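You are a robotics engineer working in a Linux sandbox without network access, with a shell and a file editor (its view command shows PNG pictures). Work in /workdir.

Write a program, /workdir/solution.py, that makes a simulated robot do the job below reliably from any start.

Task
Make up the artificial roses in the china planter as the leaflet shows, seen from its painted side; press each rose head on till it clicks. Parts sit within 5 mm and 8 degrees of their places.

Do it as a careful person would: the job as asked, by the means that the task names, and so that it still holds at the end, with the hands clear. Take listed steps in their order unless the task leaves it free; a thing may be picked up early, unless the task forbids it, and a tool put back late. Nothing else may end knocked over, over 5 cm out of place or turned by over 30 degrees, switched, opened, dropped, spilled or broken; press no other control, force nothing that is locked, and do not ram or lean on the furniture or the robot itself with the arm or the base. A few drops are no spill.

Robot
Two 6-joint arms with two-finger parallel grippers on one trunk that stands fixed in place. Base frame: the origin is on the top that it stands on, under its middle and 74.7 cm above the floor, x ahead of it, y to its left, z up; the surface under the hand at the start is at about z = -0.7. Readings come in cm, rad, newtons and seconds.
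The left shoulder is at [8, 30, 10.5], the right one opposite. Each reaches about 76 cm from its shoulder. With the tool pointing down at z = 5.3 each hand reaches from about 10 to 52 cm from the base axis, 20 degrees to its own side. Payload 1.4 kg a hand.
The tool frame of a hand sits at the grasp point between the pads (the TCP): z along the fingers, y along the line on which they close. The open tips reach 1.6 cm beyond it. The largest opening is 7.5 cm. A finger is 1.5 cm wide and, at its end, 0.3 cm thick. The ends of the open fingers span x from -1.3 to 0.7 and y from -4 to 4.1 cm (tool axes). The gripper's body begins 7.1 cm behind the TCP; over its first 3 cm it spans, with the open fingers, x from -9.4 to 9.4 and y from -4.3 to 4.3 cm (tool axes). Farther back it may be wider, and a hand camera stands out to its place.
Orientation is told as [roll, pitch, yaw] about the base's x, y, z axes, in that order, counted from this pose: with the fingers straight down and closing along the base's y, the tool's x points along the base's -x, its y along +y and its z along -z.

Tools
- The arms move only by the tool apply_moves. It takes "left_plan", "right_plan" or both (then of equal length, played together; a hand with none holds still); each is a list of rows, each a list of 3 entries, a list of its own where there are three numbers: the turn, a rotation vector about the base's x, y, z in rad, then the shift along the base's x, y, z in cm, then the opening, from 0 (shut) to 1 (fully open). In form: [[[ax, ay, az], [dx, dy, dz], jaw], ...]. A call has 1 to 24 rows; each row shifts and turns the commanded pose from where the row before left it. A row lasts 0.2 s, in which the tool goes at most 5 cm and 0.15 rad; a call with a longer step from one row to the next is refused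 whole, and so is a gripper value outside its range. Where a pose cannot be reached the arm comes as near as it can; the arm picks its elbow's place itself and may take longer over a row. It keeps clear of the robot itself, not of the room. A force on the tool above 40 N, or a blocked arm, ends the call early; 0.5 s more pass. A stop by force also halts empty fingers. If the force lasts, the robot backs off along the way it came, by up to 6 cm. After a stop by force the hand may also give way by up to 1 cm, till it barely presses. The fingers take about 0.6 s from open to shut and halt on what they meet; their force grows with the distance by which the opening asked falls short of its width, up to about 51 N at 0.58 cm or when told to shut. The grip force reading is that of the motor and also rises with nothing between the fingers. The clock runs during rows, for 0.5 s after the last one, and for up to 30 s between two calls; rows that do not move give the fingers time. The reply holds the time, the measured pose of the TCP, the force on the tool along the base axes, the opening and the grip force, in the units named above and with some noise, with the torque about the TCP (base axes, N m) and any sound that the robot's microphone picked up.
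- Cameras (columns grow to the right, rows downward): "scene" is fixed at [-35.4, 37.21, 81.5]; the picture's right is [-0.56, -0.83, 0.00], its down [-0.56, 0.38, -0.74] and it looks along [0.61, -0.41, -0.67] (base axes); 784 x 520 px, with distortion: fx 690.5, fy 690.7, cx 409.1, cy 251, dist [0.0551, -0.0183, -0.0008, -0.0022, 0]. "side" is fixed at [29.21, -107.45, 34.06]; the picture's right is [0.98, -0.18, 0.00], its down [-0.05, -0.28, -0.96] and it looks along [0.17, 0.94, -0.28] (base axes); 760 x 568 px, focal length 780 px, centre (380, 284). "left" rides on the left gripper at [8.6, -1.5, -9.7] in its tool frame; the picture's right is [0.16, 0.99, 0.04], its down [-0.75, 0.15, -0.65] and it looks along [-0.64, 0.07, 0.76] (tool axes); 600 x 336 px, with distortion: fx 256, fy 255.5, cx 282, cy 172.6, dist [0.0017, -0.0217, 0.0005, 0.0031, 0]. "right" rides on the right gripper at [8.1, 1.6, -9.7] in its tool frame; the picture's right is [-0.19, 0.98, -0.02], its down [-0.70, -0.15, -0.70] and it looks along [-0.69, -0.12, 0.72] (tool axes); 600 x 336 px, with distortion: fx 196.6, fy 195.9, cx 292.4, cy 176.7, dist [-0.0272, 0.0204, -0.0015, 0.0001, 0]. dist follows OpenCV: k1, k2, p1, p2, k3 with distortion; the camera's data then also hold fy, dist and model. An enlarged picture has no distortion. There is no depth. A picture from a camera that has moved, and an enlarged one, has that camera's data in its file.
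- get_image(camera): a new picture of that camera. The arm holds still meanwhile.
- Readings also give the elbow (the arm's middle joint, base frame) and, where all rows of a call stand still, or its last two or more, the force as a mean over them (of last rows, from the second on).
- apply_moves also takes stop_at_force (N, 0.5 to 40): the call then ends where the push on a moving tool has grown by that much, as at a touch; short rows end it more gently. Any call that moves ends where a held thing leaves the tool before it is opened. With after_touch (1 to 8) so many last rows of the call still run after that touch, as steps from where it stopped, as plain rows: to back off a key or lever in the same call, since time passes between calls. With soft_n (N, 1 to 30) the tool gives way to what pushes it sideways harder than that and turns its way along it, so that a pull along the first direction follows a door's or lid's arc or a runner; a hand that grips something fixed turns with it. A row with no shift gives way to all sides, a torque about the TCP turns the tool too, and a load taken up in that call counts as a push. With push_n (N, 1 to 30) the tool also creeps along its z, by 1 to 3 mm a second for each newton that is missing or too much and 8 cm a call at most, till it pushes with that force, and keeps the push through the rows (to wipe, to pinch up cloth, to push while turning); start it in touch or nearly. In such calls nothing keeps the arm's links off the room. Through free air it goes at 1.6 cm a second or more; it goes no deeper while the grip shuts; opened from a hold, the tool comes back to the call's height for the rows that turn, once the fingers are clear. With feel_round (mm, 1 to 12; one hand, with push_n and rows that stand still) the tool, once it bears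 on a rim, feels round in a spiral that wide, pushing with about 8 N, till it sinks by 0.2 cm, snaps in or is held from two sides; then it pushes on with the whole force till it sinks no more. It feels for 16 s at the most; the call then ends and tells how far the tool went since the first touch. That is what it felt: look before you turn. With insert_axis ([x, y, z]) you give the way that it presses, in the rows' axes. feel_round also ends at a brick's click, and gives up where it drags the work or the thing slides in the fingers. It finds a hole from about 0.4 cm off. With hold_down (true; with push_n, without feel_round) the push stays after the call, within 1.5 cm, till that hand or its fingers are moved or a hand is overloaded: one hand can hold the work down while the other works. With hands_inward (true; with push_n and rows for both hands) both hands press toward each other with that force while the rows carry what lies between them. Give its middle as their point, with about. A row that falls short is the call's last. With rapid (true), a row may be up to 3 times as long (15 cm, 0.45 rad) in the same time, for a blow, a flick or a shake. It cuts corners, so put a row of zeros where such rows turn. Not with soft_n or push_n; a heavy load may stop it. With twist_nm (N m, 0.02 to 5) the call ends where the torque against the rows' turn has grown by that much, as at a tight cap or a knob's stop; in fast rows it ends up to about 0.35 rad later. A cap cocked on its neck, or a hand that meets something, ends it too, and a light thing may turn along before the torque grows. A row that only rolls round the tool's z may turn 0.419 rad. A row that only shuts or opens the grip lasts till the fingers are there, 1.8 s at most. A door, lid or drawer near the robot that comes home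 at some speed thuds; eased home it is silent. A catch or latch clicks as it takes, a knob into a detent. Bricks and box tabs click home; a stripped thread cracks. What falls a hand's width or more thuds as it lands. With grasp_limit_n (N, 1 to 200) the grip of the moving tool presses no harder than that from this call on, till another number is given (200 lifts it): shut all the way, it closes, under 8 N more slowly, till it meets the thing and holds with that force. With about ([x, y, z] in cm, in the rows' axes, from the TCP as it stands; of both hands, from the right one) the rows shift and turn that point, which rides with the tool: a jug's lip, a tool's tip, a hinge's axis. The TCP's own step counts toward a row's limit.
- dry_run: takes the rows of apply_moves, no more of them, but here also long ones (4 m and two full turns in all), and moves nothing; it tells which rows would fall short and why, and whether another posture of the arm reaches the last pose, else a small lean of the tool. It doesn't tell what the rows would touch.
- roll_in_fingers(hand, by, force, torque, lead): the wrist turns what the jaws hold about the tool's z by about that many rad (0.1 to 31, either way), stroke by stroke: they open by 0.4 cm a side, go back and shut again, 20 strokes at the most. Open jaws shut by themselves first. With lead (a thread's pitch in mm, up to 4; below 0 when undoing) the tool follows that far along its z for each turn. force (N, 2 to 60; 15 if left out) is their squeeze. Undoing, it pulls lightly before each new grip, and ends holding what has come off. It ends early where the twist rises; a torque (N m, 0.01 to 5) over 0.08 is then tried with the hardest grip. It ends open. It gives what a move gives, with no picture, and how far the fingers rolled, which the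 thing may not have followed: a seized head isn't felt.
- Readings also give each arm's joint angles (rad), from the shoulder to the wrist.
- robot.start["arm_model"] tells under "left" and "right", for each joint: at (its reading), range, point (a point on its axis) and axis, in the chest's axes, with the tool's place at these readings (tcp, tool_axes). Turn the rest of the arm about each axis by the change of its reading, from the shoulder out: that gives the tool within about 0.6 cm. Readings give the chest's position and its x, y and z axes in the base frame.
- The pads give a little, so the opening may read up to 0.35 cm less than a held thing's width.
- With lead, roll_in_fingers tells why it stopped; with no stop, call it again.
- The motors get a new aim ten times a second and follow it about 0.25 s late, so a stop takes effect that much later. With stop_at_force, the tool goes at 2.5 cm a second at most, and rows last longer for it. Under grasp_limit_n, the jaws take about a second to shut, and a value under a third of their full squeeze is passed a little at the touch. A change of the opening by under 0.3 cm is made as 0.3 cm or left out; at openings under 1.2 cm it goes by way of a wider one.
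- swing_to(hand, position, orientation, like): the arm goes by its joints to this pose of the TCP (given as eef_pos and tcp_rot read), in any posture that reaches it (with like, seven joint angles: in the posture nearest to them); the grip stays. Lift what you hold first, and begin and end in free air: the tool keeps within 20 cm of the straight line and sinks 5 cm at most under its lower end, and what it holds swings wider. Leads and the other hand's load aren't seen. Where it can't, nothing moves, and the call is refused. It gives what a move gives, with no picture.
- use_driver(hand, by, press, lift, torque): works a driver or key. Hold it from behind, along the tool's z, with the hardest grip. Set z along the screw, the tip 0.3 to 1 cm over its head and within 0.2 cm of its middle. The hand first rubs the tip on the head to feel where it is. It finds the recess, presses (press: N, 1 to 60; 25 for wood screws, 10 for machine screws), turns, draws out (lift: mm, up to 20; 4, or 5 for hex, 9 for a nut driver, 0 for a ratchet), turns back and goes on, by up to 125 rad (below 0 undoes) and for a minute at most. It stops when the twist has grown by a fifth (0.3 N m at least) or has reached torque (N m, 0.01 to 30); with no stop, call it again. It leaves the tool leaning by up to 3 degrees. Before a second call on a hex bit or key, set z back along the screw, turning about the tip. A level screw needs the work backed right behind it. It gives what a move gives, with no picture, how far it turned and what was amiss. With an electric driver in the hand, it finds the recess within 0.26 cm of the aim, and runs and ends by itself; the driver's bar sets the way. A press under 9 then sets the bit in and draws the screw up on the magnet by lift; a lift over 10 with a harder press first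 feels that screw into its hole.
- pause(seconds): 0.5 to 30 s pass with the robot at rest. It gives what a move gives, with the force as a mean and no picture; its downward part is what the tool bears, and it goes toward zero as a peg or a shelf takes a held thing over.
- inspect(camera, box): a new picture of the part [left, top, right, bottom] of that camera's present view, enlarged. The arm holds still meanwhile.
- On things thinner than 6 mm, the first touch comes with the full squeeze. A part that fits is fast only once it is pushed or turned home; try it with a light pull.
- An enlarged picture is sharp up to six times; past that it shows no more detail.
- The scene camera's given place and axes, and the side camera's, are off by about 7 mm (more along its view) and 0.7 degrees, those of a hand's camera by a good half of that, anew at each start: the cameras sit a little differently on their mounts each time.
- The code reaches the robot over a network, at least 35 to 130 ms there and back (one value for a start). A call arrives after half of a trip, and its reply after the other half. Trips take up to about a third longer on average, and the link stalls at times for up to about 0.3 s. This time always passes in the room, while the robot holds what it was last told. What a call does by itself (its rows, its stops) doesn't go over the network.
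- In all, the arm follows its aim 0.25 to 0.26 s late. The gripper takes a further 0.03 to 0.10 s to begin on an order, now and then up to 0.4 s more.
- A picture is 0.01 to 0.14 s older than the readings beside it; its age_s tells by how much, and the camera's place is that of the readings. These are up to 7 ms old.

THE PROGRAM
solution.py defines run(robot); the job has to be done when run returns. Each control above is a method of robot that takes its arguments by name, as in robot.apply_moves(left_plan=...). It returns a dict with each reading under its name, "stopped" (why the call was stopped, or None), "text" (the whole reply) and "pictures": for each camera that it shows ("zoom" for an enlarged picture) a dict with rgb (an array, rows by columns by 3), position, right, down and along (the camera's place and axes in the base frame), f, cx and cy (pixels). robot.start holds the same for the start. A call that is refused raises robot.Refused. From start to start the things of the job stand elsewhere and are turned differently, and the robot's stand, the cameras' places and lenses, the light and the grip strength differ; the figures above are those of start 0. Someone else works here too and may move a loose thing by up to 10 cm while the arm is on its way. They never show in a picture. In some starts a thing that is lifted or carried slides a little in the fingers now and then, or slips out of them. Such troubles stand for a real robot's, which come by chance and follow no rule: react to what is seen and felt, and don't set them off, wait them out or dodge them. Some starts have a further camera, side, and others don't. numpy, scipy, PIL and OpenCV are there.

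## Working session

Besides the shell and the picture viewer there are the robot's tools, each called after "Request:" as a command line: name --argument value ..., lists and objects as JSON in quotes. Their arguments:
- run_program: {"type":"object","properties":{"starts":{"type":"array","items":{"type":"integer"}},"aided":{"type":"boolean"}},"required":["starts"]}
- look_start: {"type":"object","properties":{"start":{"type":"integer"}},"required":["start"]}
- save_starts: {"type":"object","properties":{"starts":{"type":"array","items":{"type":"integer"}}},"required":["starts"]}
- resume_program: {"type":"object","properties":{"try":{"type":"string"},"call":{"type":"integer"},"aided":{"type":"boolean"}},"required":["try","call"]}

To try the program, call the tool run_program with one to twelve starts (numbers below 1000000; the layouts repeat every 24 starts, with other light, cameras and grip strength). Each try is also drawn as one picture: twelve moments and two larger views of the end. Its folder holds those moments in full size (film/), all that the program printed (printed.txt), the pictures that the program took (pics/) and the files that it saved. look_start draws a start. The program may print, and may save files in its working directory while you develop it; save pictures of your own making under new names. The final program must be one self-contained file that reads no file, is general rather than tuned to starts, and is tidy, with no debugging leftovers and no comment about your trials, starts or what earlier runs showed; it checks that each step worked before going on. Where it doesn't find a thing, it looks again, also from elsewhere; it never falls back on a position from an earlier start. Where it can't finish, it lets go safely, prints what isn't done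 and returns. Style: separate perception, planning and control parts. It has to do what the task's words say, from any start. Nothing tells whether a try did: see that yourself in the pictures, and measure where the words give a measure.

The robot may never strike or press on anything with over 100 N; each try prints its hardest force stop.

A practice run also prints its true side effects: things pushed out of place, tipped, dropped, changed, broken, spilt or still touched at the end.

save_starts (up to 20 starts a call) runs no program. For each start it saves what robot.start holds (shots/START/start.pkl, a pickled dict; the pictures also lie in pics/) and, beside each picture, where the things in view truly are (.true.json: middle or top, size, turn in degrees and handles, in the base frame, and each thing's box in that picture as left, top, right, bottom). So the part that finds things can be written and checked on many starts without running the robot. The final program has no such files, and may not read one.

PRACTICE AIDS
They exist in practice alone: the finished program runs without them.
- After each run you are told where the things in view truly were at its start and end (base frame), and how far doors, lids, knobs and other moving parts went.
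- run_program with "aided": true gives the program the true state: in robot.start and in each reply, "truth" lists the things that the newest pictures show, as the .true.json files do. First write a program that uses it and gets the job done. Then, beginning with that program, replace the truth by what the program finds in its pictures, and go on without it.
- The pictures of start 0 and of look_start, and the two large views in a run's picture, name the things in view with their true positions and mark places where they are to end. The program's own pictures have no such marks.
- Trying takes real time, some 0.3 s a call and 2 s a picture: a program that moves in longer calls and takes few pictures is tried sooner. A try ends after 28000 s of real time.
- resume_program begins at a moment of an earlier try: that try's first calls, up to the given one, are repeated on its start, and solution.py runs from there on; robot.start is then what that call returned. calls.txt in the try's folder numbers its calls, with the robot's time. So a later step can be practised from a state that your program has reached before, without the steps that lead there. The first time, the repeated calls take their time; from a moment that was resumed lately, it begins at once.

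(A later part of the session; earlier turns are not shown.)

```bash
cd /workdir && cat src/45_grasp.py
```

```text
# ---- Grasps, and the routes by which the parts go into their places ----

class Handling:
    """How a kind of part is handled.

    The fingers open by play beyond its width, and hold it when they close to between least and most. The hand
    comes in from hover cm behind, and lifts the part by lift. The part looks the same after any of its spins.
    """

    def __init__(self, width, least, most, play, force, hover, lift, spins):
        self.width, self.least, self.most, self.play = width, least, most, play
        self.force, self.hover, self.lift = force, hover, lift
        self.spins = pose(rot_z(np.linspace(0, 2 * math.pi, spins, endpoint=False)))


HANDLING = {"block": Handling(5.1, 4.0, 6.6, play=2.0, force=40, hover=4.5, lift=4.0, spins=2),
            "stem": Handling(0.66, 0.12, 1.35, play=1.9, force=20, hover=6.0, lift=4.5, spins=24),
            "leaf": Handling(1.27, 0.4, 1.95, play=1.3, force=4, hover=4.0, lift=4.0, spins=2),
            "rose": Handling(4.7, 0.6, 5.4, play=1.6, force=20, hover=4.5, lift=4.0, spins=24)}
HARDEST_PRESS, LIGHT_GRIP = 32.0, 3.0
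APPROACHES = 2.5, 1.1   # heights over its base at which a part is first looked at: as a rule, and at long reach
CRAMPED = -15.0         # merit of a grasp that is only a last resort
TIPPING = 0.45          # lean from which the block drops upright
RELEASE = 0.65          # share of their play that the fingers open to let go


def opening_for(part, share=1.0):
    handling = HANDLING[part.kind]
    width = BLOCK[2] if part.kind == "block" and abs(part.axis[2]) < 0.7 else handling.width
    return min(width * part.scale + share * handling.play, FULL_OPENING)


def grasp_styles(part):
    """Ways to hold a part: the tool's poses in its frame, their merits, and which are fit to assemble it with."""
    if part.kind == "block":
        styles = grid(np.arange(-0.45, 0.56, 0.1), [0], [0], np.linspace(-4, 4, 5), [BLOCK[2] - 0.35], [0])
        tilt, turn, lean, x, z, depth = styles.T
        merit = -np.abs(tilt - 0.15) - 0.25 * np.abs(x)
    elif part.kind == "leaf":
        tilts = np.arange(-0.3, 0.71, 0.1)
        styles = np.vstack([grid(tilts, np.linspace(-0.6, 0.6, 7), [0], [0], [1.25], [0.9]),
                            grid(tilts[5:], [-1.45, -1.15, -0.85, 0.85, 1.15, 1.45], [0], [0], [1.7], [0.9]),
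                            grid(tilts[2::2], [-0.5, 0, 0.5], [-0.55, -0.3, 0.3, 0.55], [0], [1.15, 1.5], [0.9])])
        tilt, turn, lean, x, z, depth = styles.T
        merit = -np.abs(tilt - 0.45) - np.minimum(3 * turn ** 4, 1.2) - 2.6 * z * np.abs(lean)
    elif part.kind == "rose":
        styles = grid(np.r_[np.arange(-0.45, 0.85, 0.075), 1.0, 1.2, 1.4, 1.6, 1.8], [0], [0], [0], [2.15], [0.5])
        tilt, turn, lean, x, z, depth = styles.T
        merit = -3 * np.abs(tilt - 0.6)
    else:
        height = STEM_HEIGHT[part.name]
        levels = np.arange(8.0, min(height - 1.1, 14.5), 1.2)
        styles = np.vstack([grid(np.arange(0.1, 1.15, 0.13), [0], [0], [0], levels, [0.4]),
                            grid([1.1, 1.25, 1.4], [0], [0], [0], levels, [1.3])])
        styles = styles[(height - styles[:, 4]) * part.scale * np.cos(styles[:, 0]) < 6.0]
        tilt, turn, lean, x, z, depth = styles.T
        merit = -0.15 * np.clip(z * part.scale + 14 * tilt - 18, 0, 4) - 0.4 * np.abs(tilt - 0.45) - (depth > 1)
    return styled_tools(part, styles), merit, (lean == 0) & (np.abs(turn) < 0.7) & ((tilt < 0.9) | (part.kind == "stem"))


def passing_styles(part):
    """The tool's poses for a hand that holds a part out by its foot, and for the hand that takes it over."""
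    if part.kind == "stem":
        styles = (grid(np.outer([1, -1], np.arange(1.1, 2.2, 0.2)).ravel(), [0], [0], [0], [1.5, 3.0], [1.3]),
                  grid([0.3, 0.5, 0.7], [0], [0], [0], [STEM_HEIGHT[part.name] / 2 + 3.5], [0.4]))
    elif part.kind == "leaf":
        styles = (grid(np.arange(-0.3, 0.7, 0.15), [0], [math.pi], [0], [-0.15], [0.9]),
                  grid([0.1, 0.25], [0], [0], [0], [1.8], [0.9]))
    else:
        styles = (grid(np.arange(-0.3, 0.7, 0.15), [0], [math.pi], [0], [0.3], [0.9]),
                  grid([0.3, 0.45, 0.6], [0], [0], [0], [2.15], [0.5]))
    return [styled_tools(part, each) for each in styles]


def styled_tools(part, styles):
    """Tool poses from rows of tilt, turn, lean, the pinched point's x and z, and its depth beyond the TCP."""
    tilt, turn, lean, x, z, depth = styles.T
    R = rot_x(lean) @ tool_rotation(turn, tilt)
    return pose(R, part.scale * np.c_[x, 0 * x, z] - depth[:, None] * R[:, :, 2])


def backed(tool, distance):
    return tool @ pose(position=(0, 0, -distance))


def block_routes(planter):
    """The block dips a corner into the planter, feels for the end wall and levels out, then for the side wall."""
    steps = np.array([[0.1, 0.3, 1.2, 0.6, 3.0], [0.1, 0.3, 1.2, 0.6, -0.7], [0.1, 0.3, -0.5, 0.6, -0.9],
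                      [0.0, 0.3, -0.7, 0.6, -1.0], [0.0, 0.3, -0.2, -0.2, -1.0], [0.0, 0.0, 0.0, -0.6, -1.3],
                      [0.0, 0.0, 0.0, -0.3, -2.4], [0.0, 0.0, 0.0, 0.0, -3.6]])
    pitch, roll, short_x, short_y, height = steps.T
    routes = []
    for end, side in grid([1, -1], [1, -1]):
        corner = planter.scale * BLOCK / 2 * [end, side, 0] + 0.7 * UP
        R = rot_y(end * pitch) @ rot_x(-side * roll)
        places = corner + np.c_[-end * short_x, -side * short_y, height + planter.scale * PLANTER[2]]
        routes += [planter.pose @ pose(R, places - R @ corner) @ spin for spin in HANDLING["block"].spins]
    return np.array(routes)


class Step:
    """One part going into or onto its base, at a place along the planter."""

    DEPTHS = {"block": PLANTER[2] - PLANTER_FLOOR, "stem": BLOCK[2], "leaf": COLLAR_DEPTH + 0.15,
              "rose": SOCKET_DEPTH}

    def __init__(self, part, base, planter, along=0.0):
        self.part, self.base, self.planter, self.along = part, base, planter, along
        self.clicked = self.done = False

    @property
    def depth(self):
        return self.DEPTHS[self.part.kind] * self.part.scale

    @property
    def mouth(self):
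        """Where the part's foot meets the base."""
        if self.part.kind != "stem":
            return self.base.top
        holes = self.base.at(grid(HOLES, [0], [BLOCK[2]]))
        return holes[length(holes - self.planter.at((self.along, 0, 0))).argmin()]

    @property
    def pivot(self):
        """The point about which a stem that is the base rocks in its hole."""
        return self.base.at(UP * BLOCK[2] / 2)

    @property
    def upright(self):
        return rot_z(bearing(self.planter.pose[:3, 0]) + math.pi / 2 * (self.part.kind == "leaf"))

    @property
    def seat(self):
        return pose(rot_between(UP, self.base.axis) @ self.upright, self.mouth - self.depth * self.base.axis)

    @property
    def sunk(self):
        """How far the part's foot is below the mouth."""
        return (self.mouth - self.part.foot) @ self.base.axis

    @property
    def offset(self):
        """How far the part's foot is beside the line along which it goes in."""
        return length(self.mouth - self.sunk * self.base.axis - self.part.foot)

    @property
    def twist(self):
        if self.part.kind not in ("block", "leaf"):
            return 0.0
        return wrap(bearing(self.upright.T @ self.part.pose[:3, 0]), math.pi)

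    @property
    def engaged(self):
        return self.offset < 0.9 and -0.2 < self.sunk < self.depth + 1 and self.part.axis[2] > 0.9

    @property
    def seated(self):
        return (self.engaged and self.sunk > self.depth - 0.45 and abs(self.twist) < 0.085
                and (self.clicked or self.part.kind != "rose"))

    def lined_up(self, depth):
        """The pose nearest to the part's own in which it is in line with its base, its foot at that depth."""
        R = rot_z(-self.twist) @ self.part.pose[:3, :3]
        return pose(rot_between(R[:, 2], self.base.axis) @ R, self.mouth - depth * self.base.axis)

    def routes(self):
        """Each way to the seat, as a run of the part's poses."""
        if self.part.kind == "block":
            return block_routes(self.base)
        seats = (self.seat @ HANDLING[self.part.kind].spins)[:, None]
        return np.vstack([shifted(seats, np.outer([self.depth + over, self.depth, 0], self.base.axis))
                          for over in APPROACHES])

    def preview(self):
        """A stand-in for the part where it will be in the end."""
        height = PLANTER_FLOOR
        if self.base.kind == "stem":
            height += STEM_HEIGHT[self.base.name] - self.DEPTHS[self.part.kind]
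        return Part(self.part.name, pose(self.upright, self.planter.at((self.along, 0, height))), self.part.scale)


def plan_steps(parts, colours):
    """The leaflet's steps. The planter's x axis runs from left to right as seen from its painted side."""
    planter, block, *loose = parts

    def take(name):
        return loose.pop([part.name for part in loose].index(name))

    stems = [take(name) for name in STEM_ROW]
    return ([Step(block, planter, planter)]
            + [Step(stems[k], block, planter, HOLES[k]) for k in (2, 1, 3, 0, 4)]
            + [Step(take("leaf"), stems[k], planter, HOLES[k]) for k in (1, 3, 2)]
            + [Step(take(colours[k] + " rose"), stems[k], planter, HOLES[k]) for k in (0, 4, 1, 3, 2)])


def comfort(space, tools):
    """How well an arm gets through runs of tool poses: below CRAMPED barely, minus infinity not at all."""
    q, room = space.chain.solve(tools)
    room = room.min(-1)
    merit, kept = np.full(room.shape, -np.inf), room > -0.035
    if kept.any():
        q, room = q[kept], room[kept]
        gap, under, _ = np.hstack([space.gaps(batch.reshape(-1, 6)) for batch in np.array_split(q, 1 + len(q) // 200)])
        gap = np.minimum(gap, 5 * (under + 0.35)).reshape(len(q), -1).min(1)
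        strain = 0.05 / np.maximum(room, 0.01) + 0.6 / np.maximum(gap + 0.2, 0.1)
        strain -= 100 * np.minimum(room, 0) + 40 * np.minimum(gap + 0.1, 0)
        strain += 0.15 * (q[:, -1, 4:] ** 2).sum(1) + 3 * np.maximum(np.abs(q[..., 4]).max(1) - 0.9, 0)
        strain += 1.5 * np.maximum(1.15 - q[:, -1, 2], 0)
        merit[kept] = np.where(gap > -0.5, CRAMPED * ((gap < 0.1) | (room < 0.035)) - strain, -np.inf)
    return merit


def pick_comfort(space, part, tools):
    """A rose may roll, and is best taken with the fingers closing on a level line. What has failed is avoided."""
    handling = HANDLING[part.kind]
    run = [backed(tools, share * handling.hover) for share in (1, 0.5)] + [shifted(tools, handling.lift * UP), tools]
    merit = comfort(space, np.stack(run, -3)) - 4 * np.abs(tools[..., 2, 1]) * (part.kind == "rose")
    for failure in space.failures:
        near = length((tools - failure)[..., :3, 3]) < 1.5
        merit -= 2.0 * (near & (np.abs(tools[..., :3, 1] @ failure[:3, 1]) > 0.95))
    return merit


def place_comfort(space, part, routes, grips):
    """The hand's camera should see where the part goes in, and a rose's route has to leave the wrist room to press."""
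    tools = routes @ grips
    away = [backed(tools[..., -1:, :, :], share * HANDLING[part.kind].hover) for share in (0.4, 0.8)]
    merit = comfort(space, np.concatenate([*away, tools], -3))
    sight = np.linspace(routes[:, 1, :3, 3], (tools[..., 1, :, :] @ space.mount)[..., :3, 3], 14)[2:]
    merit -= 1.5 * np.clip(1.2 - space.distance(sight).min(0), 0, 1.2)
    merit -= routes[0, 0, 2, 3] - routes[:, 0, 2, 3]
    if part.kind == "rose":
        q = space.chain.solve(tools[..., -1, :, :])[0]
        links = space.chain.links(q)
        lever = np.cross(links[3][..., :3, 1], links[-1][..., :3, 3] - links[3][..., :3, 3])[..., 2]
        pressed = q[..., 3] - lever * HARDEST_PRESS / 100 / JOINT_STIFFNESS[3]
        merit -= 8 * np.maximum(pressed - space.chain.high[3], 0)
    return merit


class Grasp:
    """An arm and the tool's pose in the part's frame.

    With a spot, the part is only to be moved there; a taker is the grasp that takes it over at that spot.
    """

    def __init__(self, merit=-np.inf, arm=None, tool=None, spot=None, taker=None):
        self.merit, self.arm, self.tool, self.spot, self.taker = merit, arm, tool, spot, taker


class GraspPlanner:
    """Chooses the arm and grasp for a step, and a place to set the part down on the way if that is needed.

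    coming are parts that will stand in the planter by the time that the step is taken.
    """

    def __init__(self, station, step, coming=()):
        self.station, self.step, self.part, self.coming = station, step, step.part, coming
        self.spins, without = HANDLING[step.part.kind].spins, [step.part, step.base] if step.engaged else [step.part]
        self.grips, self.merit, self.proper = grasp_styles(step.part)
        self.now, self.then = ({arm: station.space(arm, opening_for(step.part), without, True, extra)
                                for arm in station.arms} for extra in ((), coming))
        for space in (*self.now.values(), *self.then.values()):
            space.floor = min(station.floor, self.part.at(self.part.shape.corners)[:, 2].min() + 0.1)

    def placing(self, arm, grips):
        """The merit of each grip for putting the part in its place."""
        step, routes = self.step, self.step.routes()
        if self.coming:
            routes = step.preview().pose @ inverse(step.seat) @ routes
        space = self.station.space(arm, opening_for(self.part, RELEASE), [self.part, step.base], True,
                                   [part for part in self.coming if length((part.foot - routes[0, -1, :3, 3])[:2]) > 1])
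        return place_comfort(space, self.part, routes, grips[:, None, None]).max(1)

    def onward(self):
        """For each arm, the merit of each style of grasp for assembling the part."""
        merits = {arm: np.where(self.proper, self.merit, -np.inf) for arm in self.station.arms}
        for arm, merit in merits.items():
            merit[self.proper] += self.placing(arm, self.grips[self.proper])
        return merits

    def reach(self, arm, places, count):
        """For each place of the part, the best of the count best styles there: total merit and tool pose."""
        styles = np.argsort(-self.onward[arm])[:count]
        grasps = (self.spins @ self.grips[styles, None]).reshape(-1, 4, 4)
        totals = pick_comfort(self.then[arm], self.part, places[:, None] @ grasps)
        totals += np.repeat(self.onward[arm][styles], len(self.spins))
        return totals.max(1), grasps[totals.argmax(1)]

    def shut_in(self):
        """Whether no hand will get at the part by then."""
        tools = self.part.pose @ self.spins @ self.grips[:, None]
        return max(pick_comfort(space, self.part, tools).max() for space in self.then.values()) < -1.8

    def direct(self):
        """The best grasp for taking the part straight to its seat."""
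        plans = [(*self.reach(arm, self.part.pose[None], 99), arm) for arm in self.station.arms]
        merit, tool, arm = max(plans, key=lambda plan: plan[0][0])
        return Grasp(merit[0], arm, tool[0])

    def free_spots(self, rest, count):
        """Poses in which the part, turned by rest, could be left on the table, and a merit for those known to be bare."""
        station, part = self.station, self.part
        points = np.vstack([RANDOM.uniform([12, -45, 0], [55, 45, 0], (count, 3)), *station.bare_spots * 8])
        spots = pose(rot_z(RANDOM.uniform(-math.pi, math.pi, len(points))), points * [1, 1, 0] + station.floor * UP)
        lowest = np.r_[rest[:2, 2] * part.shape.bulk[0], (part.shape.corners @ rest[2]).min() - 0.5 * (part.kind == "stem")]
        spots, balls = spots @ pose(rest, -part.scale * lowest), part.balls()
        centres = apply(spots, balls[:, :3])
        to_robot = np.min([length(centres - ball[:3]) - ball[3] for ball in STAND_BALLS], axis=0)
        gap = (np.minimum(self.then[station.arms[0]].distance(centres), to_robot - 2.0) - balls[:, 3]).min(1)
        free = (gap > 2.0) & within(station.table, points, 8.0)
        return spots[free], 0.5 * (np.arange(len(points)) >= count)[free] - 0.5

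    def parking(self, arm, tool):
        """The best spot for leaving the part with that grip on it: flat if the hand can, else at a slant."""
        flats = (np.array(FLAT_POSES[self.part.kind])[:, None] @ self.spins[:, :3, :3]).reshape(-1, 3, 3)
        flat = flats[(flats @ tool[:3, 2])[:, 2].argmin()]
        best = -np.inf, None
        for slant in (0.0, 0.3, 0.6, 0.9):
            spots, merit = self.free_spots(rot_exp(slant * rot_log(rot_between(flat @ tool[:3, 2], -UP))) @ flat, 400)
            merit += pick_comfort(self.now[arm], self.part, spots @ tool) - 10 * slant
            if merit.max() >= best[0]:
                best = merit.max(), spots[merit.argmax()]
        return best[1]

    def detour(self):
        """The best grasp for moving the part to a spot from which it can be taken to its seat."""
        spots, worth = self.free_spots(FLAT_POSES[self.part.kind][0], 260)
        worth += np.max([self.reach(arm, spots, max(24 // len(self.spins), 2))[0] for arm in self.now], axis=0)
        order, best = np.argsort(-worth)[:60], Grasp()
        for arm, space in self.now.items():
            grasps = self.spins @ self.grips[:, None]
            picks = pick_comfort(space, self.part, self.part.pose @ grasps) + 0.5 * self.merit[:, None]
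            for style in np.argsort(-picks.max(1))[:5]:
                downs = pick_comfort(space, self.part, spots[order, None] @ grasps[style]).max(1)
                totals = worth[order] + picks[style].max() + 0.5 * downs - 0.4
                if totals.max() > best.merit:
                    best = Grasp(totals.max(), arm, grasps[style, picks[style].argmax()], spots[order[totals.argmax()]])
        return best

    def handover(self, giver):
        """The best grasp for holding the part out to the other hand, which can then turn it upright."""
        part, taker = self.part, self.station.other(giver)
        gives, takes = passing_styles(part)
        gives = (self.spins @ gives[:, None]).reshape(-1, 4, 4)
        picks = pick_comfort(self.now[giver], part, part.pose @ gives)
        give, spins = gives[picks.argmax()], self.spins[::max(len(self.spins) // 6, 1)]
        onward = np.repeat(np.maximum(self.placing(taker, takes), -5.0), len(spins))
        takes = (spins @ takes[:, None]).reshape(-1, 4, 4)
        spots = pose(Rotation.random(3000, RANDOM).as_matrix(), RANDOM.uniform([20, -15, 22], [45, 15, 36], (3000, 3)))
        offers = picks.max() + pick_comfort(self.now[giver], part, spots @ give)
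        offers[self.now[giver].distance(spots[:, :3, 3]) < 2 * part.shape.bulk[0] + 7] -= 5
        order = np.argsort(-offers)[:400]
        totals = offers[order, None] + pick_comfort(self.now[taker], part, spots[order, None] @ takes) + onward
        best = Grasp()
        for k in np.argsort(-totals.max(1))[:60]:
            spot, style = spots[order[k]], totals[k].argmax()
            giver.reserved = [giver.chain.solve(spot @ give)[0]]
            space = self.station.space(taker, opening_for(part), [part], True)
            merit = offers[order[k]] + onward[style] + pick_comfort(space, part, (spot @ takes[style])[None])[0]
            if merit > best.merit:
                best = Grasp(merit, giver, give, spot, Grasp(onward[style], taker, takes[style]))
        giver.reserved = []
        return best

    def rescue(self, arm):
        """The best grasp for just getting the part away from where it lies, even if that brushes other loose parts."""
        station, part = self.station, self.part
        loose = [other for other in station.parts[2:] if is_lying(other, station.floor)]
        grasps = (self.spins @ np.vstack([self.grips, passing_styles(part)[0]])[:, None]).reshape(-1, 4, 4)
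        clear, brushing = (pick_comfort(space, part, part.pose @ grasps)
                           for space in (self.now[arm], station.space(arm, opening_for(part), [part, *loose], True)))
        picks = np.maximum(clear, brushing + CRAMPED)
        return Grasp(CRAMPED + picks.max(), arm, grasps[picks.argmax()], self.parking(arm, grasps[picks.argmax()]))

    def turning(self, angle):
        """The best grasp for turning the part about its axis where it is."""
        grasps = (self.spins @ self.grips[:, None]).reshape(-1, 4, 4)
        tools = self.part.pose @ pose(rot_z(np.linspace(0, angle, 4)))[:, None] @ grasps
        merits = {arm: pick_comfort(space, self.part, tools).min(0) for arm, space in self.now.items()}
        arm = max(merits, key=lambda arm: merits[arm].max())
        return Grasp(merits[arm].max(), arm, grasps[merits[arm].argmax()])

    def righting(self):
        """The best grasp for tipping a block that has fallen on its side, so that it drops upright."""
        block, best, side = self.part, Grasp(), np.sign(self.part.pose[2, 1])
        lying = pose(rot_x(-side * math.pi / 2), block.scale * np.r_[0, side * (BLOCK[1] / 2 - BLOCK[2]), BLOCK[2] / 2])
        grasps = lying @ (self.spins @ self.grips[:, None]).reshape(-1, 4, 4)
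        spots, worth = self.free_spots(rot_x(side * TIPPING), 1200)
        uprights = pose(rot_z(bearing(spots[:, :3, 0])), spots[:, :3, 3] * [1, 1, 0] + self.station.floor * UP)
        worth += np.max([self.reach(arm, uprights, 12)[0] for arm in self.now], axis=0)
        for arm, space in self.now.items():
            totals = pick_comfort(space, block, block.pose @ grasps) + np.repeat(self.merit, len(self.spins))
            totals = totals + pick_comfort(space, block, spots[:, None] @ grasps) + worth[:, None]
            if totals.max(initial=-np.inf) > best.merit:
                spot, grasp = np.unravel_index(totals.argmax(), totals.shape)
                best = Grasp(totals.max(), arm, grasps[grasp], spots[spot])
        return best

    def choose(self):
        """The best way to go on. Moving the part first can only help as far as picking it up is what is hard."""
        if self.part.kind == "block" and self.part.axis[2] < 0.7:
            return self.righting()
        grasps, kind = [self.direct()], self.part.kind
        placing = max(merit.max() for merit in self.onward.values())
        if not self.step.engaged:
            if grasps[0].merit < min(placing - 1.2, -2.3) and kind != "stem":
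                grasps.append(self.detour())
            if all(grasp.merit < placing + CRAMPED for grasp in grasps) and kind != "block":
                ways = [self.handover, self.rescue] if is_lying(self.part, self.station.floor) else [self.handover]
                for grasp in [way(arm) for way in ways for arm in self.station.arms]:
                    grasp.merit += placing
                    grasps.append(grasp)
        return max(grasps, key=lambda grasp: grasp.merit)
```

```bash
cd /workdir && python3 dev/clean.py && awk 'length>120 && !/^ *note\(/ {print FILENAME":"FNR": "$0}' src/*.py
```

```text
unused: []
undefined: []
locals plan_survey {'row'}
3044 lines; over 120: 15 max 130
src/15_kit.py:120:               "rose": [np.eye(3), *rot_exp(np.kron([[0.8], [1.57]], heading(np.arange(6) * math.pi / 3))), rot_x(math.pi)]}
src/15_kit.py:159:         return self.at(np.unique(grid(*[(-1, 1)] * 3) * (np.array(half) + 0.4 * radius * (radius > 1)), axis=0) + UP * z)
src/32_fit.py:52:         marks = np.linspace(0, along[-1], 2 + int(along[-1] / max(1.5 * self.part.shape.spacing, 0.06 * min(along[-1], 15))))[:-1]
src/32_fit.py:157:     trials = [(guesses[0], 0.4 * spread, 0.0), (guesses[0], spread, 0.0), *((guess, wider, 0.05) for guess in guesses[1:])]
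src/32_fit.py:253:     return turned(block.pose, rot_between(faces[faces[:, 2].argmax()], UP), corners[np.argsort(corners[:, 2])[:2]].mean(0))
src/32_fit.py:266:         turns = {"block": np.outer((-0.17, 0.17), part.pose[:3, 1]), "leaf": np.outer(np.arange(0.4, 3, 0.4), part.axis)}
src/34_survey.py:110:         stems, tips = [Part("short stem", rack @ pose(position=(scale * x, 0, RACK_FLOOR)), scale) for x in RACK_HOLES], []
src/40_space.py:177:         good = ((cameras[:, 2, 2] < -0.3) & (cameras[:, 2, 3] < space.floor + 26) & (np.abs(tools[:, :2, 3]) < 58).all(1)
src/45_grasp.py:60:     return styled_tools(part, styles), merit, (lean == 0) & (np.abs(turn) < 0.7) & ((tilt < 0.9) | (part.kind == "stem"))
src/45_grasp.py:305:         """Poses in which the part, turned by rest, could be left on the table, and a merit for those known to be bare."""
src/45_grasp.py:309:         lowest = np.r_[rest[:2, 2] * part.shape.bulk[0], (part.shape.corners @ rest[2]).min() - 0.5 * (part.kind == "stem")]
src/65_station.py:40:         others = [other.balls(q)[:-FINGER_COUNT] for q in other.reserved] + [other.balls(other.parked if alone else None)]
src/65_station.py:178:         _, homography = search_sheet(view, [self.scaled @ pose(position=UP * depth) for depth in (-6, -3, 0, 3, 6)], 8.0)
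src/70_inspect.py:8:               "stem": doubt(0.5, 0.6, 0.04, 0.05), "leaf": doubt(0.7, 0.6, 0.06, 0.1), "rose": doubt(0.7, 0.6, 0.06, 0.1)}
src/75_skills.py:210:         """Takes a stem by the rose that is fast on it, turns it by as much of an angle as it can, and stands it plumb."""
```

```bash
cd /workdir && cat src/60_arm.py
```

```text
# =============================================================================================
# Control
# =============================================================================================

FRICTION_BAND = np.array([5.0, 11.0, 12.0, 12.5, 10.0, 5.5]) / 1000   # a joint trails its aim by this
JOINT_STIFFNESS = np.array([80.0, 80.0, 80.0, 10.0, 10.0, 10.0])      # N m per rad
STRAIGHT_ELBOW = FOREARM_BEND + 0.1
AIM_TRIES = grid(*[np.linspace(-1, 1, 9)] * 3)
AIM_SCATTER = grid(*[(-0.05, 0.05)] * 3)


class Link:
    """Makes the calls to the robot, and hands the readings in each reply to both arms."""

    def __init__(self, robot):
        self.robot, self.arms, self.sounds = robot, [], ""

    @property
    def clicked(self):
        return "click" in self.sounds or "snap" in self.sounds

    def call(self, name, **arguments):
        try:
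            reply = getattr(self.robot, name)(**arguments)
        except self.robot.Refused as refusal:
            raise Trouble(f"{name} was refused: {refusal}") from refusal
        for arm in self.arms:
            if arm.hand + "_eef_pos" in reply:
                arm.take_reading(reply)
        self.sounds += str(reply.get("heard") or "")
        return reply


class Arm:
    """Moves one arm in calibrated coordinates, allowing for its friction, play and sag."""

    def __init__(self, link, hand):
        self.link, self.hand, self.motors = link, hand, MOTORS[hand]
        self.band, self.play = np.array([-FRICTION_BAND, FRICTION_BAND]), np.zeros(6)
        self.jaw, self.read, self.held, self.grip, self.first_grip = 1.0, None, None, None, None
        self.reserved = []          # postures that the other arm has to leave free
        self.failures = []          # poses of the tool in which it did not get hold of a part
        self.take_reading(link.robot.start)
        self.aim, self.adrift = self.motors.forward(self.read), False
        self.lens = link.robot.start["pictures"][hand]
        axes = rot_exp(rot_log(np.c_[self.lens["right"], self.lens["down"], self.lens["along"]]))
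        self.given_mount = inverse(self.aim) @ pose(axes, self.lens["position"])
        self.adopt(Calibration(hand, self.given_mount))

    def adopt(self, calibration):
        self.chain, self.mount = calibration.chain, calibration.mount
        self.bias, self.backlash = calibration.bias, calibration.backlash

    def take_reading(self, reply):
        position, orientation, a = (reply[f"{self.hand}_{name}"] for name in ("eef_pos", "tcp_rot", "joint angles"))
        side = SIDE[self.hand]
        q = self.motors.solve(pose(Rotation.from_euler("xyz", orientation).as_matrix() @ TOOL_DOWN, position))[0]
        coarse = np.array([-side * a[0], a[1], a[3], a[4], -side * (a[5] - math.pi / 2), -side * a[6]])
        q = q if np.abs(q - coarse).max() < 0.05 else coarse
        if self.read is not None:
            self.play = np.clip(self.play + (q - self.read) / np.maximum(self.backlash, 1e-5), -1, 1)
        self.read = q
        self.width, self.squeeze = (float(reply[f"{self.hand}_{name}"]) for name in ("gripper_width", "finger_force"))
        self.force = np.array(reply[self.hand + "_wrist_force"], float)
        if self.held:
            self.bring_along(self.held)

    def hold(self, part):
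        """From now on the part, as it is placed, rides with the hand."""
        self.grip = inverse(self.pose) @ part.pose
        if self.held is not part:
            self.held, self.first_grip = part, self.grip
        self.bring_along(part)

    def bring_along(self, part):
        """Moves a held part with the hand. Leaves and roses give in the grip."""
        part.pose = self.pose @ self.grip
        if part.kind in ("leaf", "rose"):
            full = part.scale * (HANDLING["rose"].width if self.width > 2.2 else 2 * HUB_RADIUS)
            squash = np.clip(1 - (self.width + 0.08) / full, 0, 0.35)
            part.form = np.eye(3) - squash * np.outer(self.grip[1, :3], self.grip[1, :3])

    def release(self):
        if self.held:
            self.held.form = np.eye(3)
        self.held = None

    def grips(self, part):
        """Whether the fingers stand about as far apart as the part is thick."""
        handling = HANDLING[part.kind]
        return handling.least < self.width / part.scale < handling.most

    @property
    def joints(self):
        return self.read + self.bias(self.read) + sag(self.read) - self.backlash * self.play

    @property
    def pose(self):
        return self.chain.forward(self.joints)

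    @property
    def parked(self):
        return np.array([1.0 * SIDE[self.hand], -0.55, 1.45, 1.35, 0, 0])

    def balls(self, q=None):
        return np.column_stack(arm_balls(self.chain.links(self.joints if q is None else q), self.width, self.mount))

    def motor_angles(self, q):
        return q - self.bias(q) - sag(q)

    def lead(self):
        """How far each joint's aim lies ahead of its reading."""
        return self.motors.solve(self.aim)[0] - self.read

    def send(self, aims, **options):
        """Plays a list of aims for the tool, one row each."""
        for first in range(0, len(aims), 24):
            rows, aim = [], self.aim
            for T in aims[first:first + 24]:
                turn = np.round(rot_log(T[:3, :3] @ aim[:3, :3].T), 3)
                shift = np.round(T[:3, 3] - aim[:3, 3], 2)
                aim = pose(rot_exp(turn) @ aim[:3, :3], aim[:3, 3] + shift)
                rows.append([turn.tolist(), shift.tolist(), self.jaw])
            reply = self.link.call("apply_moves", **{self.hand + "_plan": rows}, **options)
            self.aim, stopped = aim, reply["stopped"] or ""
            if stopped or any("out of reach" in key for key in reply):
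                for arm in self.link.arms:
                    arm.reset_aim()
                if not stopped and length((self.aim - aim)[:3, 3]) > 1.5:
                    stopped = "out of reach"
            for arm in self.link.arms:
                arm.check_hold(stopped)
            if stopped:
                raise Trouble(f"the {self.hand} arm stopped short: {stopped}")

    def reset_aim(self):
        """Aims the arm at where it is, since after a stop its aim is not known. An elbow that is straight is bent."""
        q, side = self.motors.solve(self.motors.forward(self.read))[0], SIDE[self.hand]
        if self.read[2] < STRAIGHT_ELBOW:
            q += (JOINT_LOW[2] + 0.15 - q[2]) * np.array([0, -0.5, 1, -0.5, 0, 0])
        self.aim, self.adrift = self.motors.forward(q), True
        with contextlib.suppress(Trouble):
            self.link.call("swing_to", hand=self.hand, position=self.aim[:3, 3].tolist(),
                           orientation=Rotation.from_matrix(self.aim[:3, :3] @ TOOL_DOWN.T).as_euler("xyz").tolist(),
                           like=np.r_[-side * q[0], q[1], 0, q[2:4], math.pi / 2 - side * q[4], -side * q[5]].tolist())
            self.adrift = False

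    def check_hold(self, stopped):
        part = self.held
        if part and ("left the tool" in stopped or not self.grips(part)):
            self.release()
            raise Dropped(f"the {part.name} slipped out of the fingers")

    def rows_along(self, corners, speed):
        """Aims for a run through motor angles that eases in and out."""
        fine = np.vstack([np.linspace(a, b, 3 + int(np.abs(b - a).max() / 0.05))[:-1]
                          for a, b in zip(corners, corners[1:])] + [corners[-1]])
        change = np.diff(self.motors.forward(fine), axis=0)
        effort = np.max([length(change[:, :3, 3]) / 4.4, np.abs(np.diff(fine, axis=0)).max(1) / 0.2,
                         np.linalg.norm(change[:, :3, :3], axis=(1, 2)) / math.sqrt(2) / 0.135], axis=0)
        along = np.r_[0, np.cumsum(effort + 1e-6)] / speed
        pace = np.r_[0.5, np.ones(math.ceil(along[-1]) - 1), 0.5]
        marks = np.cumsum(pace) / pace.sum() * along[-1]
        rows = np.array([np.interp(marks, along, fine[:, j]) for j in range(6)]).T
        return list(self.motors.forward(np.clip(rows, JOINT_LOW + 0.012, JOINT_HIGH - 0.012)))

    def follow(self, path, speed=1.0, smooth=False):
        """Runs through joint-space waypoints, resting at each unless they lie on a smooth line."""
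        corners = [self.motors.solve(self.aim)[0]] + [self.motor_angles(q) for q in path]
        aims = []
        for run in [corners] if smooth else zip(corners, corners[1:]):
            aims += self.rows_along(run, speed)
            aims.append(aims[-1])
        self.band += 0.3 * (np.array([-FRICTION_BAND, FRICTION_BAND]) - self.band)
        self.send(aims + aims[-1:])

    def glide(self, target, speed=0.3):
        """Moves the tool to a pose on a straight line, each joint's aim leading by its friction."""
        start = self.pose
        shares = np.linspace(0, 1, 5)[:, None]
        turn = rot_log(target[:3, :3] @ start[:3, :3].T)
        line = pose(rot_exp(shares * turn) @ start[:3, :3], start[:3, 3] + shares * (target[:3, 3] - start[:3, 3]))
        q, room = self.chain.solve(line)
        if room[1:].min() < -0.05:
            raise Trouble(f"a straight move of the {self.hand} arm is out of reach")
        steps = np.diff(q, axis=0)
        self.follow(np.vstack([q[0] + 0.1 * steps[0], q[1:]])
                    + 0.8 * FRICTION_BAND * np.tanh(np.vstack([steps[0], steps]) / 0.002), speed, smooth=True)

    def slide(self, shift, pace=1.0):
        """Shifts the aim along a straight line, pace cm a row."""
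        count = max(1, math.ceil(length(shift) / pace))
        self.send([shifted(self.aim, shift * (k + 1) / count) for k in range(count)])

    def wiggle(self, radius):
        """Runs the aim once round a level circle, which frees a part that has jammed."""
        circle = heading(np.linspace(0, 2.5 * math.pi, 14)) * np.r_[0.5, np.ones(12), 0.5][:, None]
        self.send([*shifted(self.aim, radius * circle), self.aim])

    def nudge(self, shift, point=(0, 0, 0), weights=(1, 1, 0.5), pace=0.6):
        """Shifts a point of the tool, picking the aim that gets it there through the joints' friction."""
        links = self.motors.links(self.read)
        response = jacobian(links, apply(links[-1], point))[:3]
        to_joints = np.linalg.inv(jacobian(links, links[-1][:3, 3]))[:, :3]
        lead, before, best = self.lead(), self.read, np.array(shift, float)
        for reach in (1.2, 0.35, 0.1, 0.03):
            tries = best + reach * AIM_TRIES
            leads = lead + (tries[:, None] + AIM_SCATTER) @ to_joints.T
            steps = leads - np.clip(leads, *self.band)
            slack = np.clip(steps, -self.backlash * (1 + self.play), self.backlash * (1 - self.play))
            misses = ((steps - slack) @ response.T - shift) * weights
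            cost = (misses ** 2).sum(2).mean(1) + 1e-5 * (((leads - steps) / FRICTION_BAND) ** 2).sum(2).mean(1)
            best = tries[np.argmin(cost)]
        self.slide(best, pace)
        lead, step = self.lead(), self.read - before
        for row, sign in enumerate((-1, 1)):
            at_edge = (sign * step > 0.002 + 2 * self.backlash) | (sign * lead > sign * self.band[row])
            limits = np.sort([sign * 0.1 * FRICTION_BAND, sign * 2.2 * FRICTION_BAND], axis=0)
            self.band[row] = np.clip(self.band[row] + 0.5 * at_edge * (lead - self.band[row]), *limits)

    def settle(self, target, point=(0, 0, 0), across=0.05, height=0.12, tries=6):
        """Brings a point of the tool to a place, within the given errors if it can."""
        for attempt in range(tries):
            miss = target - apply(self.pose, point)
            if length(miss[:2]) < across * (1 + 0.1 * attempt) and abs(miss[2]) < height:
                return True
            if attempt and length(self.force) > 9:
                break
            self.nudge(miss, point, (1, 1, min(1.0, 1.3 * across / height)))
        return False

    def presser(self, point):
        """Gives a function that pushes a point of the tool straight down with a force, keeping it in line."""
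        start, correction = self.motors.forward(self.read), np.zeros(6)

        def push(force, **options):
            tool = shifted(start, UP * (self.motors.forward(self.read) - start)[2, 3])
            q = self.motors.solve(tool)[0]
            correction[:] = np.clip(correction + 0.6 * (q - self.read), -0.08, 0.08)
            torque = jacobian(self.motors.links(q), apply(tool, point))[2] * force / 100
            aims = self.rows_along([self.motors.solve(self.aim)[0], q + correction - torque / JOINT_STIFFNESS], 0.4)
            self.send(aims + aims[-1:], **options)
        return push

    def set_opening(self, width, force=None, rows=3):
        self.jaw = float(np.clip(width / FULL_OPENING, 0, 1))
        self.send([self.aim] * rows, **({"grasp_limit_n": float(force)} if force else {}))

    def close_on(self, part):
        """Shuts the fingers on a part, and anew if they come to squeeze it far harder than they were asked to."""
        force = HANDLING[part.kind].force
        self.set_opening(0.0, force, 5)
        for _ in range(5):
            if self.squeeze > 3 * force and self.grips(part):
                self.set_opening(opening_for(part, RELEASE))
                self.set_opening(0.0, force, 5)

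    def photograph(self, points=None, margin=0.0):
        """An undistorted picture from the hand's camera, enlarged round the points if some are given."""
        lens = View(self.lens, self.pose @ self.mount)
        low, high = np.zeros(2), lens.size
        if points is not None:
            pixels = np.clip(lens.project(points), 0, lens.size)
            span = (np.ptp(pixels, axis=0) + 2 * margin * lens.pixels_per_cm(points.mean(0))) / lens.size
            span = np.clip(span.max(), 1 / 6, 1) * lens.size
            low = np.clip((pixels.min(0) + pixels.max(0) - span) / 2, 0, lens.size - span)
            high = low + span
        return self.link.call("inspect", camera=self.hand, box=[round(v) for v in (*low, *high)])["pictures"]["zoom"]
```

```bash
cd /workdir && sed -n 108,175p src/15_kit.py; echo ------; sed -n 104,125p src/34_survey.py; echo -----; sed -n 160,200p src/40_space.py
```

```text
def rose_shape(colour):
    pieces = [("green", revolved((CALYX_RADIUS, 0), (CALYX_RADIUS, CALYX_HEIGHT))), (colour, revolved(*PETALS))]
    return Shape(pieces, [ring(CALYX_RADIUS, 0, 20)], [(CALYX_RADIUS, 0.08, 0.8)], (1.75, (0.45, 0.45, 0), 1.75), 0.2)


SHAPES = {"planter": planter_shape(), "block": block_shape(), "leaf": leaf_shape(),
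          **{name: stem_shape(height) for name, height in STEM_HEIGHT.items()},
          **{colour + " rose": rose_shape(colour) for colour in ROSE_COLOURS}}
REST_POSES = {"planter": [np.eye(3)], "block": rot_x(np.array([0, math.pi / 2])),
              "stem": rot_y(np.array([0, 1.55, -1.55])), "leaf": rot_x(np.array([0, 1.08, -1.08, math.pi])),
              "rose": [np.eye(3), *rot_exp(np.kron([[0.8], [1.57]], heading(np.arange(6) * math.pi / 3))), rot_x(math.pi)]}
FLAT_POSES = {"block": [np.eye(3)], "stem": [rot_y(math.pi / 2)], "leaf": [np.eye(3), rot_x(math.pi)],
              "rose": [np.eye(3), rot_x(math.pi)]}


class Part:
    """One thing of the kit, and where it is believed to be."""

    form = np.eye(3)            # how it is squashed, in its own frame

    def __init__(self, name, place, scale=1.0):
        self.name, self.kind, self.shape = name, name.split()[-1], SHAPES[name]
        self.pose, self.scale = place, scale

    def at(self, points):
        return apply(self.pose, self.scale * np.asarray(points, float) @ self.form)

    def local(self, points):
        return apply(inverse(self.pose), points) @ np.linalg.inv(self.scale * self.form)

    @property
    def axis(self):
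        return self.pose[:3, 2]

    @property
    def foot(self):
        return self.pose[:3, 3]

    @property
    def middle(self):
        return self.at(UP * self.shape.bulk[0])

    @property
    def top(self):
        return self.at(UP * 2 * self.shape.bulk[0])

    def extent(self):
        """A few points that span the part."""
        z, half, radius = self.shape.bulk
        return self.at(np.unique(grid(*[(-1, 1)] * 3) * (np.array(half) + 0.4 * radius * (radius > 1)), axis=0) + UP * z)

    def solid(self):
        _, half, radius = self.shape.bulk
        return pose(self.pose[:3, :3], self.middle), self.scale * np.array(half), self.scale * radius

    def balls(self):
        """Balls that cover the part, in its own frame."""
        z, half, radius = self.shape.bulk
        inset = min(min(half), 1.0)
        centres = grid(*[np.linspace(inset - h, h - inset, 1 + int(1.5 * (h - inset) + 0.4)) for h in half])
        return self.scale * np.c_[centres + UP * z, np.full(len(centres), radius + inset)]

    def wedges(self):
        turn = np.linalg.inv(self.form) @ self.pose[:3, :3].T
        normals = [planes[:, :3] @ turn for planes in self.shape.wedges]
        return [np.c_[n, self.scale * planes[:, 3] + n @ self.foot] for n, planes in zip(normals, self.shape.wedges)]
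------
        evidence = np.prod([self.evidence("green", self.cells + UP * (floor + z), 5) for z in (5.5, 8.5)], axis=0)
        return self.places(evidence, [ring(0.45, 0, 8, scale * x) for x in RACK_HOLES], 72, floor, 1)[0]

    def stems_in(self, rack, scale):
        """The five stems in a rack, told apart by their heights, and how clearly the worst one's tip shows."""
        heights = np.array([STEM_HEIGHT[name] for name in STEM_ROW])[:, None] + np.linspace(-3, 3, 12)
        stems, tips = [Part("short stem", rack @ pose(position=(scale * x, 0, RACK_FLOOR)), scale) for x in RACK_HOLES], []
        for stem in stems:
            seen = patches(stem, self.best_views(stem), self.palette, [solid_wedge(rack_solid(rack, scale))], 1, 12)
            search_pose(stem, [patch for patch in seen if patch], doubt(0.35, 0.01, 0.04))
            green = self.evidence("green", stem.at(heights.reshape(-1, 1) * UP).reshape(5, -1, 3), 9)
            tips.append(green[:, :5].mean(1) - green[:, 7:].mean(1))
        order = linear_sum_assignment(tips, maximize=True)
        note("stems", np.array(tips)[:, :3].round(1).ravel(), order[1])
        return np.array(tips)[order].min(), [Part(STEM_ROW[j], stems[k].pose, scale) for k, j in zip(*order)]

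    def find_small(self, names, floor, scale):
        """Leaves or roses, each with how well the views bear it out."""
        found = []
        for name in names:
            found.append(self.find(name, floor, scale, doubt(0.6, 0.5, 0.02, 0.06)))
            self.hide([found[-1][1]])
-----
    return tour(arm.joints, q[chosen])


def tour(start, postures):
    left, order = list(postures), [start]
    while left:
        order.append(left.pop(int(np.argmin(travel(np.array(left), order[-1])))))
    return order[1:]


def plan_survey(spaces, arms, cells, wedges, count):
    """High postures for both arms from which every cell is seen well, from several sides."""
    options = []
    for arm, space in zip(arms, spaces):
        q = RANDOM.uniform([-1.9, -1.0, 0.6, 0.2, -0.7, -1.9], [1.9, 0.7, 2.0, 1.45, 0.7, 1.9], (900, 6))
        tools = arm.chain.forward(q)
        cameras = tools @ arm.mount
        good = ((cameras[:, 2, 2] < -0.3) & (cameras[:, 2, 3] < space.floor + 26) & (np.abs(tools[:, :2, 3]) < 58).all(1)
                & arm.chain.is_usual(q, 0.08))
        good[good] = space.clearance(q[good]) > TRAVEL_MARGIN
        for posture, tool, camera in zip(q[good], tools[good], cameras[good]):
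            palm = np.c_[apply(tool, PALM_BALLS[:, :3]), PALM_BALLS[:, 3]]
            view = View(arm.lens, camera, None, np.vstack([STAND_BALLS, palm]), finger_wedges(tool, space.opening))
            rays = cells - view.eye
            worth = view.shows(cells, 10, wedges) * np.clip(1.7 - length(rays) / 55, 0, 1) * -unit(rays)[:, 2]
            options.append((arm, posture, worth, unit(rays)))
    covered, chosen = np.zeros(len(cells)), []
    novelty = np.array([worth for _, _, worth, _ in options])
    for _ in range(count):
        best = int((np.exp(-covered) - np.exp(-covered - novelty)).sum(1).argmax())
        covered, chosen = covered + novelty[best], chosen + [options[best]]
        for row, (_, _, _, rays) in zip(novelty, options):
            row *= np.where(options[best][2] > 0.2, np.clip(length(rays - options[best][3]) / 0.4, 0.2, 1), 1)
    return [tour(arm.joints, [posture for owner, posture, _, _ in chosen if owner is arm]) for arm in arms]


def plan_watch(space, arm, points, screens, things, beside, elevation):
    """A posture from which the arm's camera sees the points, from another side than the eyes beside do.

    elevation is the range of angles at which it may look down. Screens and things must not stand in
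    front of the points, and things had better not stand behind them. Gives the posture's merit too.
```

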